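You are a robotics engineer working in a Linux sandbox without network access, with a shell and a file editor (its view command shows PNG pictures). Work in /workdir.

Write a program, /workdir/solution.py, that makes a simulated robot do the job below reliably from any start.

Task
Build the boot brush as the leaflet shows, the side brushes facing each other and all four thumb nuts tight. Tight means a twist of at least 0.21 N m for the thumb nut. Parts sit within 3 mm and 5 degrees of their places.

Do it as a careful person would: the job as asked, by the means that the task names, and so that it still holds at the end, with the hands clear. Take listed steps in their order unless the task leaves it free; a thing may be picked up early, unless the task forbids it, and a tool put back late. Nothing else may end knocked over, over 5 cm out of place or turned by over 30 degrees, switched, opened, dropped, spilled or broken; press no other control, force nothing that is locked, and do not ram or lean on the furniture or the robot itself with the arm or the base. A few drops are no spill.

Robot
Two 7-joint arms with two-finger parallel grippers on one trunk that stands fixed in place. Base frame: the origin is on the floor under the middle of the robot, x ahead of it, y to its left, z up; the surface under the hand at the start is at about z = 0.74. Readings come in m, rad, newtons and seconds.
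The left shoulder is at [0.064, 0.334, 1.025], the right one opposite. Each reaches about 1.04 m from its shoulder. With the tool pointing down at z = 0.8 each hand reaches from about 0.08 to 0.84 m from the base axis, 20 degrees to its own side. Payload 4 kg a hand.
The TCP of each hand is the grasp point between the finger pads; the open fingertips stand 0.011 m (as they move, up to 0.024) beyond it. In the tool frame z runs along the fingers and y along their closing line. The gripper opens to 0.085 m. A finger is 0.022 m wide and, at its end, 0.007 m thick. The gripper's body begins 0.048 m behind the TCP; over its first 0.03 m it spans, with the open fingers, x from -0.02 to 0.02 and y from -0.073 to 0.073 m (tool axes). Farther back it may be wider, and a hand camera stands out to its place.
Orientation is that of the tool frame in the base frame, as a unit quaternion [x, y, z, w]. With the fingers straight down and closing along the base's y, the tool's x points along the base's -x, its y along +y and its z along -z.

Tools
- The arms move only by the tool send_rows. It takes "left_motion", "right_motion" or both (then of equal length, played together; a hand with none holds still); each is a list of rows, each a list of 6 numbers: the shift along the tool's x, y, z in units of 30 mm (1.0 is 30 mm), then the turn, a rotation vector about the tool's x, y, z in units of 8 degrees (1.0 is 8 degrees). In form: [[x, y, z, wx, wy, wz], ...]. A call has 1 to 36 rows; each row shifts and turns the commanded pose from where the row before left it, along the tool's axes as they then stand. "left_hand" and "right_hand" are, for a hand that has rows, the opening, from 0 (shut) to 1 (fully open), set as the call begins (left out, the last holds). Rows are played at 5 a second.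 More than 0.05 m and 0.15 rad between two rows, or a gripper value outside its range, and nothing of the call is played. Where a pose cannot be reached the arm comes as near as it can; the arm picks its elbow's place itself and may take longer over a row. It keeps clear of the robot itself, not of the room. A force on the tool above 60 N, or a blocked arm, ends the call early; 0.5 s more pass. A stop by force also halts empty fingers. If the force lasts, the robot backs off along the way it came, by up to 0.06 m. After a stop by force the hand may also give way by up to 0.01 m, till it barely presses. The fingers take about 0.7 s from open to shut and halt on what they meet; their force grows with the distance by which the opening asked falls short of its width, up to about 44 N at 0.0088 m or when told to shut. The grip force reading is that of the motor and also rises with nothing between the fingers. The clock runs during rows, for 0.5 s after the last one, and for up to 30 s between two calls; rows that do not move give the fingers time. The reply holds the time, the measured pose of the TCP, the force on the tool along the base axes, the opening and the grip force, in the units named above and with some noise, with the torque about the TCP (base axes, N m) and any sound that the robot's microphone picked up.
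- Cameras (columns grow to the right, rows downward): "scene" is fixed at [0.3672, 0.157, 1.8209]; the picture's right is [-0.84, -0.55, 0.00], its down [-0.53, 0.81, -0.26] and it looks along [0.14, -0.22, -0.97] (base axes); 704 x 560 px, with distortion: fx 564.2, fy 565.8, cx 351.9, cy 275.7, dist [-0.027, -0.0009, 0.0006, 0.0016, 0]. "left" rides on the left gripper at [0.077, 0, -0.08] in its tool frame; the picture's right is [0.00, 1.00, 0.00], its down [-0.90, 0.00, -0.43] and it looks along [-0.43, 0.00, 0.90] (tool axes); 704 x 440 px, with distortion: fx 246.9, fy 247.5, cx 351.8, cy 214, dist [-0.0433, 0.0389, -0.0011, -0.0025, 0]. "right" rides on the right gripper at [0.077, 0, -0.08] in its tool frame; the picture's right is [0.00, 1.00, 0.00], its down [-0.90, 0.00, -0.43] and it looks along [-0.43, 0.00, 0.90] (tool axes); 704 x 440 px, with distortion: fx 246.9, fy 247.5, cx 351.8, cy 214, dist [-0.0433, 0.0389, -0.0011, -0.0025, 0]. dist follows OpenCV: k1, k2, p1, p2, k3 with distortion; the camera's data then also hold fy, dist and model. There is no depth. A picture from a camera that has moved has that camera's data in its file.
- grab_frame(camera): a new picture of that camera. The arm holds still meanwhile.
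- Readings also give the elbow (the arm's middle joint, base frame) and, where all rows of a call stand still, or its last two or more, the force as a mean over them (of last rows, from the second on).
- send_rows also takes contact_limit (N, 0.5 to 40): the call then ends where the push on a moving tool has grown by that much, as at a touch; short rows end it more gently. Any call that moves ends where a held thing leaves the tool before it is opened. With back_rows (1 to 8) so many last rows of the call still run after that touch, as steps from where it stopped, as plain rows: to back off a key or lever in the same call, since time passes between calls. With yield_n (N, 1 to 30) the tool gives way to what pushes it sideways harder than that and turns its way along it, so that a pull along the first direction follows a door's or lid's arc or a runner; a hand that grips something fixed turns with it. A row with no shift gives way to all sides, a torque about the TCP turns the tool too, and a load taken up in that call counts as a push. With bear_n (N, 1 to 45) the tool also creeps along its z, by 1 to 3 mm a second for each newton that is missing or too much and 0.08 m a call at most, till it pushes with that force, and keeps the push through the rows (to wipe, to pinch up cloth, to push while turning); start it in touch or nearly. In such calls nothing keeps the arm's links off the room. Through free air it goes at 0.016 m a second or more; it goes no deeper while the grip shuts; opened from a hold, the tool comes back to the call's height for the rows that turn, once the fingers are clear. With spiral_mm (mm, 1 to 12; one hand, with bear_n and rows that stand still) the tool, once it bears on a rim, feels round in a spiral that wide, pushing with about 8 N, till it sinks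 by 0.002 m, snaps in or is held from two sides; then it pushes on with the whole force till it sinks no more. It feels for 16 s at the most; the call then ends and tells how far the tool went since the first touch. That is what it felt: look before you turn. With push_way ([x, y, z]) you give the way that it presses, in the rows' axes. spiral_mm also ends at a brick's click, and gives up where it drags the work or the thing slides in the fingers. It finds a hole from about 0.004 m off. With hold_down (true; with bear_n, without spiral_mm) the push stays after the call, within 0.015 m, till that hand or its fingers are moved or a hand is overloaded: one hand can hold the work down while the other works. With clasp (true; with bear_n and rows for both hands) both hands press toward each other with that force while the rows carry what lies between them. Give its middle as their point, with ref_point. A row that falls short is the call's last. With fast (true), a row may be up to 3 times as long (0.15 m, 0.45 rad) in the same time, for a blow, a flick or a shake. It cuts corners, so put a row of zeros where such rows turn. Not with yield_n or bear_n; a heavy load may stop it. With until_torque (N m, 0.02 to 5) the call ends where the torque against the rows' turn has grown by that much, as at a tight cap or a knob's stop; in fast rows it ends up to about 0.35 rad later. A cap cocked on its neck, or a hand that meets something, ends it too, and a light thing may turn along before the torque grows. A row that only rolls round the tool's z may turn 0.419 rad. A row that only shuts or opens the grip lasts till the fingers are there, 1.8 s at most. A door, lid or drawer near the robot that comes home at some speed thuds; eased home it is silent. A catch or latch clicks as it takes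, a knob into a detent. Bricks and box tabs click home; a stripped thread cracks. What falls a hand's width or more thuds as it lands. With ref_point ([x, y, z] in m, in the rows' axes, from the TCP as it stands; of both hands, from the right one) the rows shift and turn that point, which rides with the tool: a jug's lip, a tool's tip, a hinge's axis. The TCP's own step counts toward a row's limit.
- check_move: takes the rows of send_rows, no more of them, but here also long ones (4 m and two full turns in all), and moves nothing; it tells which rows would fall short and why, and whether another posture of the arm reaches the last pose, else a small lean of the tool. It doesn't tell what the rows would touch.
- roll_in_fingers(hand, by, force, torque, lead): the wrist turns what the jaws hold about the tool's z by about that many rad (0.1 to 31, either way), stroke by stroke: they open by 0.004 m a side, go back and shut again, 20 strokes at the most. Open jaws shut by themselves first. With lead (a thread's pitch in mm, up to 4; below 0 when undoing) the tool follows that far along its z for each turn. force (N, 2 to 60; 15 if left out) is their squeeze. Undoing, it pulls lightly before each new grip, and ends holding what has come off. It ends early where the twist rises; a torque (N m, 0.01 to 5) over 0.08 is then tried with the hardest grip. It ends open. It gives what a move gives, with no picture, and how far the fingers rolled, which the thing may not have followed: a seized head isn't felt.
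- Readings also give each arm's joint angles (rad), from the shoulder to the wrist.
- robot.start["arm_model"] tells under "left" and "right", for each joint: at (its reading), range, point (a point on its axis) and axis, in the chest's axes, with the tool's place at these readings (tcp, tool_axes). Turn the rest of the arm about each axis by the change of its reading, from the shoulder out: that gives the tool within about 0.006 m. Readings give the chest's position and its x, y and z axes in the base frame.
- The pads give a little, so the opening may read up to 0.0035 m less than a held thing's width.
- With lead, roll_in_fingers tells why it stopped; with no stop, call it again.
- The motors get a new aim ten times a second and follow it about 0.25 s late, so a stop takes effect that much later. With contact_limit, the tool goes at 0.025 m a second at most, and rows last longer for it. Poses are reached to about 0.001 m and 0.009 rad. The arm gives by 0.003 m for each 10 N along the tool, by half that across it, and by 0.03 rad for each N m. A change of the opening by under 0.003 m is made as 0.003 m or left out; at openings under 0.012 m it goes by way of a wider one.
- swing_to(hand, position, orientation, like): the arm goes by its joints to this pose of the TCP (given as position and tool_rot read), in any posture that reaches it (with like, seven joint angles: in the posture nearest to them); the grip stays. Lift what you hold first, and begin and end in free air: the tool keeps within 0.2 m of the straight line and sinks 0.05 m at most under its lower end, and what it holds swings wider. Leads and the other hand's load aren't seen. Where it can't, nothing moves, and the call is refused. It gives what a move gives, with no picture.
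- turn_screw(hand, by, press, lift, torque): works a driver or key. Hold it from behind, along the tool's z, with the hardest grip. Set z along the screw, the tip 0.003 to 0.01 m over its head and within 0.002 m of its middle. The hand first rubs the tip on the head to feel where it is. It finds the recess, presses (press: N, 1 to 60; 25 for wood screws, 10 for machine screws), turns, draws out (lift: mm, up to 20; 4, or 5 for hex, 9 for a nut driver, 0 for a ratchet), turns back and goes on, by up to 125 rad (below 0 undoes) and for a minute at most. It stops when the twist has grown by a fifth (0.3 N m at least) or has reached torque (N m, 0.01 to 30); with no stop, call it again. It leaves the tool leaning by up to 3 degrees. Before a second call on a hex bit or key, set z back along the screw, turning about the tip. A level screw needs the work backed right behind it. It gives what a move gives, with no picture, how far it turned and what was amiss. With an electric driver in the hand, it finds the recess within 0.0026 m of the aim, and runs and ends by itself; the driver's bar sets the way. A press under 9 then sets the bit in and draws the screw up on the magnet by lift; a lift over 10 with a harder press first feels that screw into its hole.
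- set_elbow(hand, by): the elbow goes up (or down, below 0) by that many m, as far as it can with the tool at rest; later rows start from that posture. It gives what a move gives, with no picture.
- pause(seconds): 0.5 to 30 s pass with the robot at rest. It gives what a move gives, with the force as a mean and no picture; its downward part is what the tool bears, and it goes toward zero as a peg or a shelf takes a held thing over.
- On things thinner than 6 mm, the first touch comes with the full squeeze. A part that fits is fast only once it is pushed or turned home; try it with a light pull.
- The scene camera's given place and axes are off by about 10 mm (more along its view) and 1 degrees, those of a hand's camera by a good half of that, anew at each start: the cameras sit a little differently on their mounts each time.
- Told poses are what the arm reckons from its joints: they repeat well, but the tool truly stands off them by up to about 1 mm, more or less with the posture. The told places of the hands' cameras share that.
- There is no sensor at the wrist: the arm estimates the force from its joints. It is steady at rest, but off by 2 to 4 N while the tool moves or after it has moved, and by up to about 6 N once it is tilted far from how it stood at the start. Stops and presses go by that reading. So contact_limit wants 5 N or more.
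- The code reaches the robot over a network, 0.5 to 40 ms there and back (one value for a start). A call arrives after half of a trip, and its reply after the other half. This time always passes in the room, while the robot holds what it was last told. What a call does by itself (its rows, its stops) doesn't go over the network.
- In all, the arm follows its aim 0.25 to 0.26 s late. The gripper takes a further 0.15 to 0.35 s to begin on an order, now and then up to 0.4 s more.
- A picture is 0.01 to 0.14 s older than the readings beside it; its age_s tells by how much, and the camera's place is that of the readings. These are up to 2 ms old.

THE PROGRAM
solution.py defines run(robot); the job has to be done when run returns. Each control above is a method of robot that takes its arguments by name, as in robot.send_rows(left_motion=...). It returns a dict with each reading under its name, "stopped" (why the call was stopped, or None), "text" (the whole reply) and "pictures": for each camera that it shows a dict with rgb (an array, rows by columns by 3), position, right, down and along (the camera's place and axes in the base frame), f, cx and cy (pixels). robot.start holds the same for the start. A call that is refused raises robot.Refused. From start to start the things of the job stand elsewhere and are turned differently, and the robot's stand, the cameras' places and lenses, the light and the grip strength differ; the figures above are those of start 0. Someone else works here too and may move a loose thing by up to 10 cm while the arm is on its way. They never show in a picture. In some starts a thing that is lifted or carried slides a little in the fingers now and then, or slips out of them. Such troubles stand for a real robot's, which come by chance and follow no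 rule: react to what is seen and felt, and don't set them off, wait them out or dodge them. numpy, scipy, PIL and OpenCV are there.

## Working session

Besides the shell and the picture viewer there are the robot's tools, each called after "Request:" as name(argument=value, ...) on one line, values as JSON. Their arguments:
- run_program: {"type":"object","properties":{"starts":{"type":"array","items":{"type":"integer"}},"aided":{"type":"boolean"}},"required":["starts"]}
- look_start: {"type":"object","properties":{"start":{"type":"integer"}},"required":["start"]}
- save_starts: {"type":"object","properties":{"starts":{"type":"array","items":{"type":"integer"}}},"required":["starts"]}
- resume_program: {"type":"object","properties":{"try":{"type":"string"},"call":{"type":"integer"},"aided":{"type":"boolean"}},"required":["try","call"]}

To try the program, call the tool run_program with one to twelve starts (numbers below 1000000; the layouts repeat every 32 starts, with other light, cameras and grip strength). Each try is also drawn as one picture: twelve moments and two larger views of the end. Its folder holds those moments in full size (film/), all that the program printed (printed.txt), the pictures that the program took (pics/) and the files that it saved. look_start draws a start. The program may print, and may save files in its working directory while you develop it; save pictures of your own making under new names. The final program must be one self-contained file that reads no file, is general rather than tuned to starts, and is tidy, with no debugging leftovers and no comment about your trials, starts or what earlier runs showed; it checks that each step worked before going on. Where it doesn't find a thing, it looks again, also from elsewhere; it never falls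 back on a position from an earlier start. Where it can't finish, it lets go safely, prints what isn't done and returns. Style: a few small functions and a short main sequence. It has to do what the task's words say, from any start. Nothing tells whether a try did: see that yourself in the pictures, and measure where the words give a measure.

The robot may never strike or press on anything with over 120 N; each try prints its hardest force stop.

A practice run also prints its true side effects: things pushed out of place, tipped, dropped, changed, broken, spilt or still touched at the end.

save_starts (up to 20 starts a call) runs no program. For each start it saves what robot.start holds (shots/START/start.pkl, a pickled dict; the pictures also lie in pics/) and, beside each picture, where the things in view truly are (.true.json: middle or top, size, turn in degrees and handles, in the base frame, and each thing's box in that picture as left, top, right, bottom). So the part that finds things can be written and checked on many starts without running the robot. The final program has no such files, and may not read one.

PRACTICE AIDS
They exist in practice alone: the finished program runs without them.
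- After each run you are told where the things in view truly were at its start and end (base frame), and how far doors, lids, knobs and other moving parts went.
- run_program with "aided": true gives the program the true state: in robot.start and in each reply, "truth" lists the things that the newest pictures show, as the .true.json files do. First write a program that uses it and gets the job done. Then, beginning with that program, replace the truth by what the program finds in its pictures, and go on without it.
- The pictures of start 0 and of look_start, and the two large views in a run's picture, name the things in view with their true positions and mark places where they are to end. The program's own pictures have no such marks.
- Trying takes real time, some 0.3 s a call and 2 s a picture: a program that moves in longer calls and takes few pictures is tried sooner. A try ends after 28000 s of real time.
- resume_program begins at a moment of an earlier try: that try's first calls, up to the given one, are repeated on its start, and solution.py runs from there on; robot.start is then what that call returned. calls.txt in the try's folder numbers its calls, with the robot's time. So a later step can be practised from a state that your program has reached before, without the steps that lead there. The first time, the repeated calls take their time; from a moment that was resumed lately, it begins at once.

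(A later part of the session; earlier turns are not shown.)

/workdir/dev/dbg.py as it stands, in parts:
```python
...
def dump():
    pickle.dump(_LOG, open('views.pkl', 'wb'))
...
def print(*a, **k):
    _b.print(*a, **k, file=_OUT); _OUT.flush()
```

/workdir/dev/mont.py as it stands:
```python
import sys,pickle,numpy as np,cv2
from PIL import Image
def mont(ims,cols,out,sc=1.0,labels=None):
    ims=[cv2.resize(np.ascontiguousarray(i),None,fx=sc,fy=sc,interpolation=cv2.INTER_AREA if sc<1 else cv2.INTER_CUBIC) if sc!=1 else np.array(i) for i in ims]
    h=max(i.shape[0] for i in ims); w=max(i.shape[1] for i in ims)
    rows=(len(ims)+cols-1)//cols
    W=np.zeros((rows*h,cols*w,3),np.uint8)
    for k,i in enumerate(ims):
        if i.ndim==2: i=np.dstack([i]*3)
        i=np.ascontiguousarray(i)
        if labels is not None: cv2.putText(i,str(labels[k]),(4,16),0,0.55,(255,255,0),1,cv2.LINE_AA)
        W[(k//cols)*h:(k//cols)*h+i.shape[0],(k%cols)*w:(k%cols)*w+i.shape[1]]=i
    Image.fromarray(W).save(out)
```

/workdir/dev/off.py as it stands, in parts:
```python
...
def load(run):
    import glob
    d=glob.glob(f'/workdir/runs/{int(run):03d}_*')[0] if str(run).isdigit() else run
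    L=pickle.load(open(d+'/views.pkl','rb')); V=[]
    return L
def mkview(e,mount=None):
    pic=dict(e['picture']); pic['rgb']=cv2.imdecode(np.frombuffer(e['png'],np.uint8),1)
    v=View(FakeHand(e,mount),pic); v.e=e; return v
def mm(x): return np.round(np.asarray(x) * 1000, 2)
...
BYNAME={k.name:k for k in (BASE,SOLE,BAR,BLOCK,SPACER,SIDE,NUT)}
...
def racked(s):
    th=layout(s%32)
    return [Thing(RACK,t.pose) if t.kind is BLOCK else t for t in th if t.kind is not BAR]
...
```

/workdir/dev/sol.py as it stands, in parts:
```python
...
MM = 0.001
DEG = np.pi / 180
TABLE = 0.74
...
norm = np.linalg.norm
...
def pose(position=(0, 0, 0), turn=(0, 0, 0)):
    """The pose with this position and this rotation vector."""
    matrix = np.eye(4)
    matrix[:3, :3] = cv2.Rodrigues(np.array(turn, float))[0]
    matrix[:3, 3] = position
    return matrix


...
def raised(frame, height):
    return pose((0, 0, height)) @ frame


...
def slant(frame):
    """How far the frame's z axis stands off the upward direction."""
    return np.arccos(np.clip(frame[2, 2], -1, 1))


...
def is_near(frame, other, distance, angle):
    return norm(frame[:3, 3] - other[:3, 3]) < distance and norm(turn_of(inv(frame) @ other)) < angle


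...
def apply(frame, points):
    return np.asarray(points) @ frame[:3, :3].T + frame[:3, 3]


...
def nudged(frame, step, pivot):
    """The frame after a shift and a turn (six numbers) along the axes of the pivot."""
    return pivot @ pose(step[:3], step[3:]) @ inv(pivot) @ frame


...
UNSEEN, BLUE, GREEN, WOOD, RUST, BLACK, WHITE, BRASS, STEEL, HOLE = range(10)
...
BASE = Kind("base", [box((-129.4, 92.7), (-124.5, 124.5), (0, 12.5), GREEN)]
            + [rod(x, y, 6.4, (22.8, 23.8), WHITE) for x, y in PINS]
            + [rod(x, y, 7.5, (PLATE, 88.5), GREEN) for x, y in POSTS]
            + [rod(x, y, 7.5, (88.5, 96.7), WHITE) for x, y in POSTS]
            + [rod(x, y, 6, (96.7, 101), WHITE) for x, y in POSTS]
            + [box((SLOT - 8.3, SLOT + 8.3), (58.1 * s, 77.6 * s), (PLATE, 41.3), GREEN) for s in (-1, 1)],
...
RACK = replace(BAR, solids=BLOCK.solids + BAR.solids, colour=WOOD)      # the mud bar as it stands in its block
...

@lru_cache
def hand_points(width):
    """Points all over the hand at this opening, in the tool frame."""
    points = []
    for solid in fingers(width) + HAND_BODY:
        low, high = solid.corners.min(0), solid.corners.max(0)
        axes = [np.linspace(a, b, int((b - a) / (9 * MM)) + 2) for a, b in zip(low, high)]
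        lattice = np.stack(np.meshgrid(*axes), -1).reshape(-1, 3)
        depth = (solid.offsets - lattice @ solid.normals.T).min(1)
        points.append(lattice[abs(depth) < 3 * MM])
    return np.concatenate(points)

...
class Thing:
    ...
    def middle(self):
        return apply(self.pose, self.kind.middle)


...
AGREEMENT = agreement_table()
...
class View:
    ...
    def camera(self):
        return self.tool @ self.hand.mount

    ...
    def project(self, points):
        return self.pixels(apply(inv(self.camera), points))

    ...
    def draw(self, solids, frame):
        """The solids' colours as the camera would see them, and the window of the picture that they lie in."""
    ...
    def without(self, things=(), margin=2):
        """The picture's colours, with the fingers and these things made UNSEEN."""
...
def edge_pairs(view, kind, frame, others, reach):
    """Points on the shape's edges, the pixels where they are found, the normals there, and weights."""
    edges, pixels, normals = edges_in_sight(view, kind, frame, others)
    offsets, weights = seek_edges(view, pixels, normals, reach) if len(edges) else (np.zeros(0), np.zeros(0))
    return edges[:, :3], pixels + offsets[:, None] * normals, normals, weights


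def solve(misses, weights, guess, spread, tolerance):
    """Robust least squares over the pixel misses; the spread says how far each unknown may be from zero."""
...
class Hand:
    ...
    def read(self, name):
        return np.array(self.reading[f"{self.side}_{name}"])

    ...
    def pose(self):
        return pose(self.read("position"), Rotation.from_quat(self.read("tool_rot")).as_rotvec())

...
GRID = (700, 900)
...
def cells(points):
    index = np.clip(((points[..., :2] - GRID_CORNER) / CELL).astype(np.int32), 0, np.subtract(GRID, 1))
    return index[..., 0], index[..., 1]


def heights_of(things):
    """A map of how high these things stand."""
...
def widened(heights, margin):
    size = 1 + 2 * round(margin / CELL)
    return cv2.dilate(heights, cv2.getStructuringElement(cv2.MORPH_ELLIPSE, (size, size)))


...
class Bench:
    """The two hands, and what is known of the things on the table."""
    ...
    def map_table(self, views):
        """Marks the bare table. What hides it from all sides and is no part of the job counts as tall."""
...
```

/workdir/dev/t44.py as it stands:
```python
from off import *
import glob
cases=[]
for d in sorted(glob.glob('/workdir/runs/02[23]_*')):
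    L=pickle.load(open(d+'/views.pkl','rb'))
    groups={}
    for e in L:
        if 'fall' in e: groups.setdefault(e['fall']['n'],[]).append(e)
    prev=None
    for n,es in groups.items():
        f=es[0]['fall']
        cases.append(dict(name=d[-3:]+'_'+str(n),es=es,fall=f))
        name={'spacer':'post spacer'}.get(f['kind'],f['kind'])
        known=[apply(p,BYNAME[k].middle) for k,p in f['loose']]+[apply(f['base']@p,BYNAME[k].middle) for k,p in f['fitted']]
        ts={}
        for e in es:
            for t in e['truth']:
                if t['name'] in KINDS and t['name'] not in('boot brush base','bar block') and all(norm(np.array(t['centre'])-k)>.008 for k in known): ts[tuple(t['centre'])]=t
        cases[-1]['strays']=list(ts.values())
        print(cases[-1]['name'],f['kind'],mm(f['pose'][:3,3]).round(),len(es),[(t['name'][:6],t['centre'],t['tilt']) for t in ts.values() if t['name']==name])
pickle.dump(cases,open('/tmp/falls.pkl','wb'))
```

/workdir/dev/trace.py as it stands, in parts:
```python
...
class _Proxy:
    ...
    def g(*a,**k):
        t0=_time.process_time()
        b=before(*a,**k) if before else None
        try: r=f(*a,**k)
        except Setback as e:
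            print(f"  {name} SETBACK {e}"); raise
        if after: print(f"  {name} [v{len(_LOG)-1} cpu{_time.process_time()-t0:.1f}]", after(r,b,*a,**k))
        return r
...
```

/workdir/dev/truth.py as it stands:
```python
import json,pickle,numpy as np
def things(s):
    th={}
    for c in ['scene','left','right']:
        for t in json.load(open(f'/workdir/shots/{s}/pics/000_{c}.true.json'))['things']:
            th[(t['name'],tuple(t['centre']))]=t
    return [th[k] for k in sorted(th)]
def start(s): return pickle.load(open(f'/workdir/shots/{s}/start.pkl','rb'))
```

View /tmp/a.png

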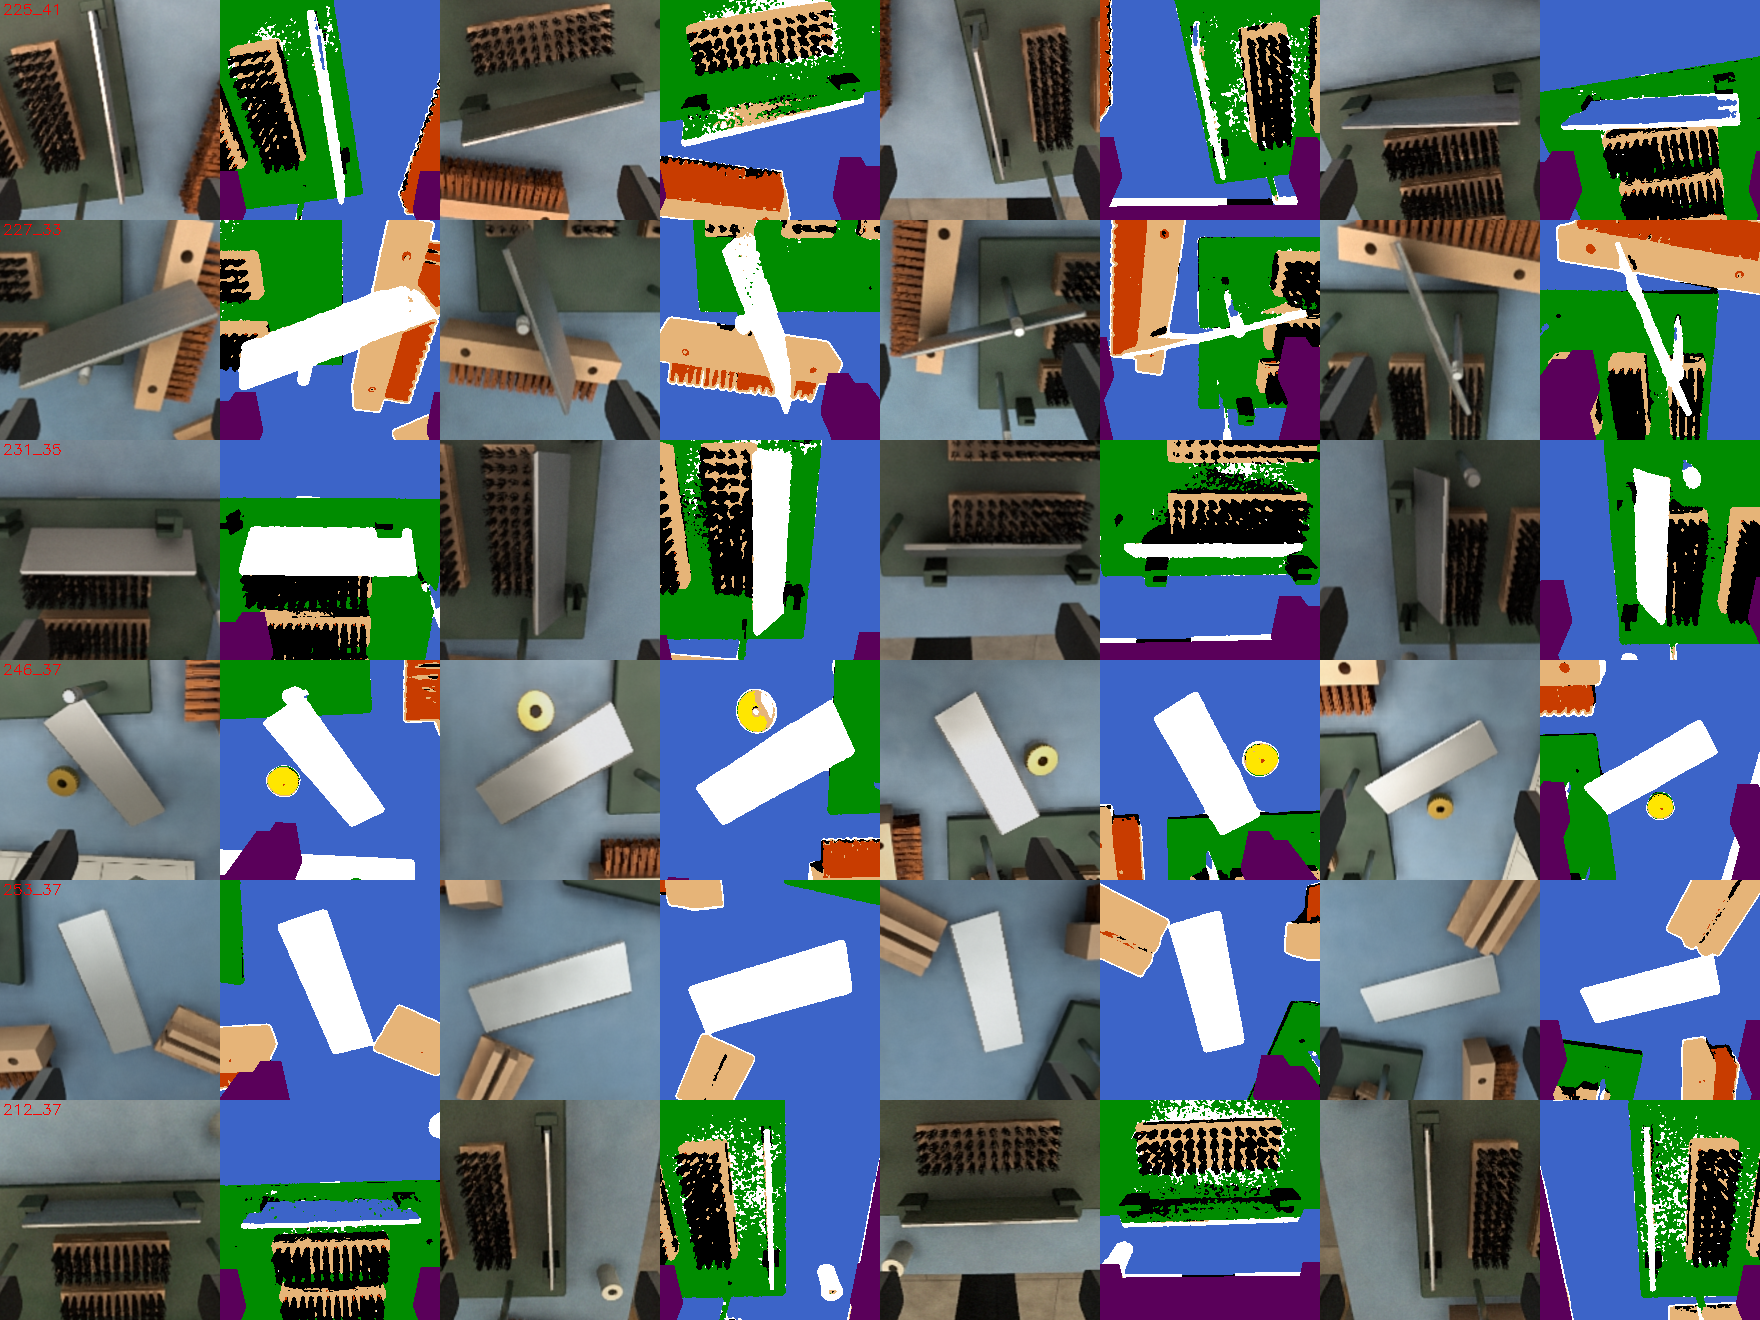

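```bash
cd /workdir/dev; cat > fall.py <<'E'
from off import *
class Traces:
    """What a picture shows beyond the known things: for each colour, how much better it would explain each pixel."""

    def __init__(self, view, things):
        self.view, colours = view, cv2.medianBlur(view.without(), 3)
        expected = np.full_like(colours, BLUE)
        for thing in sorted(things, key=lambda thing: (thing.kind is not BASE, thing.middle[2])):
            drawing, window = view.draw(thing.kind.solids, thing.pose)
            expected[window] = np.where(drawing > 0, drawing, expected[window])
        rival = np.max([np.where(cv2.dilate(np.uint8(expected == colour), np.ones((5, 5))), AGREEMENT[colour, colours], -1)
                        for colour in np.unique(expected)], axis=0)
        self.gains = np.maximum(AGREEMENT[:, colours] - rival, np.where(np.isin(expected, (BLUE, GREEN)), -2, -0.3)).astype(np.float32)
        self.gains[UNSEEN] = 0

    def gain(self, kind, frame):
        drawing, window = self.view.draw(kind.solids, frame)
        area = (norm(apply(frame, kind.middle) - self.view.camera[:3, 3]) / self.view.focal[0]) ** 2
        return np.take_along_axis(self.gains[(slice(None), *window)], drawing[None], 0).sum() * area


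def likeliest_place(traces, kind, allowed):
    step = 6 * MM
    axes = np.arange(0.3, 1.05, step), np.arange(-0.8, 0.8, step), TABLE + np.arange(6, 112, 8) * MM
    voxels = np.stack(np.meshgrid(*axes, indexing="ij"), -1)
    votes = 0
    for trace in traces:
        signs = trace.gains[list({solid.colour for solid in kind.solids} - {HOLE})].max(0)
        signs = cv2.morphologyEx(signs, cv2.MORPH_OPEN, np.ones((3, 3)))
        pixels = trace.view.project(voxels.reshape(-1, 3)).astype(np.float32).reshape(len(voxels), -1, 2)
        votes = votes + cv2.remap(signs, pixels, None, cv2.INTER_LINEAR).reshape(voxels.shape[:3])
    votes = np.maximum(votes - 2.5, 0) ** 2 * allowed[cells(voxels)]
    peak = voxels[np.unravel_index(gaussian_filter(votes, 1.5).argmax(), votes.shape)]
    weights = votes * (norm(voxels - peak, axis=-1) < 0.8 * norm(kind.size))
    return (weights[..., None] * voxels).sum((0, 1, 2)) / max(weights.sum(), 1e-9), weights.sum()
from scipy.ndimage import gaussian_filter

def climb(score, frame, steps, pivot, rounds):
    best, offset = score(frame), np.zeros(6)
    for scale in 0.5 ** np.arange(rounds):
        for _ in range(6):
            before = best
            for step, sign in product(steps, (scale, -scale)):
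                value = score(nudged(frame, offset + sign * step, pivot))
                if value > best:
                    best, offset = value, offset + sign * step
            if best == before:
                break
    return nudged(frame, offset, pivot), best

def attitudes(kind):
    if kind.period:
        angles = product(np.arange(0, 180, 20), (-35, 0, 35, 90), np.arange(0, 360, 30))
    else:
        angles = product(np.arange(0, 360, 30), (0,), np.arange(0, 181, 30))
    return [pose(turn=turn) @ pose(-kind.middle) for turn in Rotation.from_euler("ZYX", list(angles), degrees=True).as_rotvec()]

def fit_edges_all(views, kind, frame, spread, others, reaches):
    pivot = frame @ pose(kind.middle); step=np.zeros(6)
    for reach in reaches:
        pairs = [edge_pairs(view, kind, nudged(frame, step, pivot), others, reach) for view in views]
        weights=np.concatenate([p[3] for p in pairs])
        if len(weights) < 8:
            return frame, 0.0
        def misses(trial):
            moved=nudged(frame, trial, pivot)
            return np.concatenate([((view.project(apply(moved, points)) - found) * normals).sum(1) for view,(points,found,normals,_) in zip(views,pairs)])
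        step = solve(misses, weights, step, spread, 0.6 * reach)
    return nudged(frame, step, pivot), np.mean((abs(misses(step)) < 0.8) & (weights > 0.2))

def fit_fallen(traces, kind, place, others, verbose=False):
    def score(frame):
        return sum(trace.gain(kind, frame) for trace in traces)
    steps = np.diag([6 * MM] * 3 + [12 * DEG] * 3)[:6 if kind.period else 5]
    frames = sorted((pose(place) @ frame for frame in attitudes(kind)), key=score, reverse=True)
    picked=[]
    for f in frames:
        if len(picked)<10 and not any(is_near(f,g,1,40*DEG) if kind.period else f[:3,2]@g[:3,2]>np.cos(25*DEG) for g in picked): picked.append(f)
    fits = sorted((climb(score, frame, steps, frame @ pose(kind.middle), 2) for frame in picked), key=lambda fit: -fit[1])[:4]
    fits = [climb(score, frame, steps / 2, frame @ pose(kind.middle), 3) for frame, _ in fits]
    out=[]
    for frame, value in fits:
        f2,edges = fit_edges_all([t.view for t in traces], kind, frame, np.array([2*MM]*3+[4*DEG,4*DEG,4*DEG*(kind.period>0)]), others, (3,2,1.5))
        out.append((f2,edges,score(f2),value,frame))
    return out
E
cat > t46.py <<'E'
from fall import *
from multiprocessing import Pool
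C=pickle.load(open('/tmp/falls.pkl','rb'))
def setup(c):
    f=c['fall']; kind=BYNAME[f['kind']]
    views=[mkview(e) for e in c['es']]
    K=lambda k,p: Thing(RACK if k=='mud bar' else BYNAME[k],p)
    things=[Thing(BASE,f['base'])]+[Thing(BYNAME[k],f['base']@p) for k,p in f['fitted']]+[K(k,p) for k,p in f['loose']]
    return kind,views,things
def job(cs):
    res=[]; strays=[]
    for c in cs:
        t0=time.time(); kind,views,things=setup(c); things+=strays
        tr=[Traces(v,things) for v in views]
        allowed=np.zeros(GRID,bool); allowed[cells(c['fall']['pose'][None,:3,3])]=1; allowed=widened(allowed.astype(np.uint8),.2)>0
        place,w=likeliest_place(tr,kind,allowed); t1=time.time()
        name={'spacer':'post spacer'}.get(kind.name,kind.name); ts=[t for t in c['strays'] if t['name']==name]
        if w==0: print(c['name'],kind.name,'none'); continue
        out=fit_fallen(tr,kind,place,things)
        top=max(o[2] for o in out); out.sort(key=lambda o:-(o[1]+o[2]/abs(top)))
        b=out[0]; m=apply(b[0],kind.middle); t=min(ts,key=lambda t:norm(np.array(t['centre'])-m),default=None)
        area=len(views)*2*np.prod(np.sort(kind.size)[1:])
        print(c['name'],kind.name[:6],len(views),f"w{w:.0f} pl{mm(place-m).round()} z{m[2]:.3f}",'err',mm(np.array(t['centre'])-m).round(1) if t else None,'tilt',t and t['tilt'],' | '.join(f"s{slant(o[0])/DEG:.0f} e{o[1]:.2f} g{o[2]/area:.2f}" for o in out[:3]),f"t{t1-t0:.0f}+{time.time()-t1:.0f}",flush=True)
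        if b[2]/area>.15: strays.append(Thing(kind,b[0]))
        res.append((c['name'],b[0],things))
    return res
if __name__=='__main__':
    G={}
    for c in C:
        if len(sys.argv)<2 or c['name'][:3] in sys.argv[1:]: G.setdefault(c['name'][:3],[]).append(c)
    R=sum(Pool(2).map(job,list(G.values()),1),[])
    pickle.dump({n:(f,[(('rack' if t.kind is RACK else t.kind.name),t.pose) for t in th]) for n,f,th in R},open('/tmp/fallres.pkl','wb'))
E
export OMP_NUM_THREADS=1 OPENBLAS_NUM_THREADS=1; timeout 570 python3 t46.py 212 221 222 246 253 249 2>&1 | sort | cut -c1-190
```

```text
212_37 mud ba 7 w288 pl[-45.  -2.  21.] z0.826 err [-237.3   -6.7  -48.8] tilt 0 s6 e0.42 g0.54 | s7 e0.43 g0.52 | s168 e0.36 g0.55 t1+3
221_26 sole b 7 w66480 pl[ 0. -3.  3.] z0.759 err [-0.5 -0.7  0.2] tilt 0 s1 e0.82 g0.94 | s6 e0.62 g0.97 | s2 e0.60 g0.96 t1+3
222_80 thumb  7 w7820 pl[0. 1. 9.] z0.748 err [ 0.5 -0.8  0.2] tilt 0 s2 e0.90 g0.89 | s178 e0.90 g0.87 | s176 e0.89 g0.87 t1+1
246_28 sole b 7 w80033 pl[1. 8. 3.] z0.767 err [1.1 1.5 9.9] tilt 114 s137 e0.60 g1.06 | s137 e0.59 g1.06 | s139 e0.58 g1.06 t1+3
246_37 mud ba 6 w58494 pl[ 1.  4. 13.] z0.749 err [-0.3  0.2  0.7] tilt 93 s98 e0.74 g0.93 | s84 e0.71 g0.94 | s83 e0.70 g0.94 t1+2
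246_45 spacer 7 w2102 pl[-17.  27.  13.] z0.799 err [-174.8  194.3  -33.8] tilt 90 s91 e0.29 g1.93 | s94 e0.18 g1.93 | s86 e0.18 g1.84 t1+1
246_54 side b 7 w263012 pl[ 0.  2. 10.] z0.765 err [ 0.2 -0.5  0.9] tilt 13 s13 e0.95 g1.04 | s13 e0.95 g1.04 | s167 e0.92 g1.04 t1+3
246_63 thumb  7 w7468 pl[-0. -2.  7.] z0.750 err [-0.1 -2.7  5.2] tilt 146 s32 e0.77 g0.82 | s33 e0.75 g0.82 | s26 e0.73 g0.82 t1+1
246_72 spacer 3 w770 pl[ 0. -1.  6.] z0.751 err [ 0.7 -0.4 -0.2] tilt 90 s93 e0.79 g1.12 | s93 e0.80 g1.11 | s93 e0.80 g1.11 t1+1
246_77 side b 6 w160074 pl[-2.  3. 12.] z0.759 err [ 0.2 -0.2  0.8] tilt 6 s174 e0.90 g1.11 | s174 e0.89 g1.11 | s174 e0.89 g1.11 t1+3
249_30 sole b 3 w6576 pl[ 3. -3. 18.] z0.746 err [ 2.  -1.9 12.6] tilt 0 s11 e0.63 g0.93 | s5 e0.64 g0.92 | s4 e0.58 g0.93 t1+1
249_35 spacer 6 w1206 pl[  8. -21.  14.] z0.751 err [ 0.8 -0.6 -0. ] tilt 90 s90 e0.69 g1.33 | s97 e0.66 g1.26 | s124 e0.52 g1.28 t1+1
249_43 side b 7 w232541 pl[-3. -1. 12.] z0.759 err [-0.6 -0.2  0.6] tilt 6 s6 e0.96 g1.11 | s6 e0.96 g1.11 | s6 e0.96 g1.11 t1+4
249_52 thumb  5 w1168 pl[ 0. -1.  3.] z0.755 err [-0.3 -0.5  0.3] tilt 90 s90 e0.89 g0.64 | s90 e0.89 g0.64 | s90 e0.81 g0.59 t1+1
249_74 side b 7 w274698 pl[-0.  3.  4.] z0.774 err [ 0.4 -0.2  0.4] tilt 1 s179 e0.97 g1.02 | s179 e0.97 g1.02 | s179 e0.97 g1.02 t1+3
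249_83 thumb  7 w8 pl[12. -8. -8.] z0.772 err [  14.8 -420.8  -16.8] tilt 90 s58 e0.38 g0.03 | s57 e0.28 g0.03 | s57 e0.28 g0.02 t1+1
249_92 spacer 7 w10850 pl[-0.  4. -6.] z0.794 err [-183.5    1.9  -22.7] tilt 0 s95 e0.30 g1.99 | s85 e0.30 g1.97 | s87 e0.28 g1.99 t1+1
253_28 sole b 7 w26870 pl[13.  3.  5.] z0.761 err [ 2.6  0.3 17.4] tilt 19 s59 e0.73 g0.57 | s59 e0.71 g0.58 | s68 e0.70 g0.57 t1+2
253_37 mud ba 4 w15623 pl[ 0.  4. 19.] z0.739 err [0.1 1.3 2.8] tilt 90 s86 e0.71 g1.00 | s86 e0.71 g1.00 | s76 e0.71 g0.97 t1+1
253_43 spacer 7 w1465 pl[-1. -1.  1.] z0.772 err [-0.3  0.5 -0.9] tilt 0 s180 e0.92 g0.44 | s180 e0.92 g0.44 | s180 e0.92 g0.44 t1+1
253_52 side b 3 w13993 pl[ 3. -2.  3.] z0.767 err [ 0.2 -0.7  0.4] tilt 90 s90 e0.89 g0.74 | s90 e0.89 g0.74 | s90 e0.88 g0.74 t1+1
253_57 thumb  5 w2982 pl[-0.  2.  2.] z0.753 err [-0.1 -0.5 -4.6] tilt 0 s168 e0.82 g0.91 | s168 e0.82 g0.91 | s164 e0.81 g0.91 t1+1
253_64 spacer 7 w9603 pl[-1.  1.  5.] z0.751 err [ 0.5  0.3 -0.3] tilt 90 s91 e0.89 g1.50 | s91 e0.89 g1.50 | s91 e0.89 g1.49 t1+1
253_73 side b 7 w158820 pl[-15.   6. -10.] z0.806 err [ 0.1 -0.1 -0.1] tilt 90 s91 e0.98 g0.73 | s91 e0.98 g0.73 | s91 e0.98 g0.73 t1+4
```

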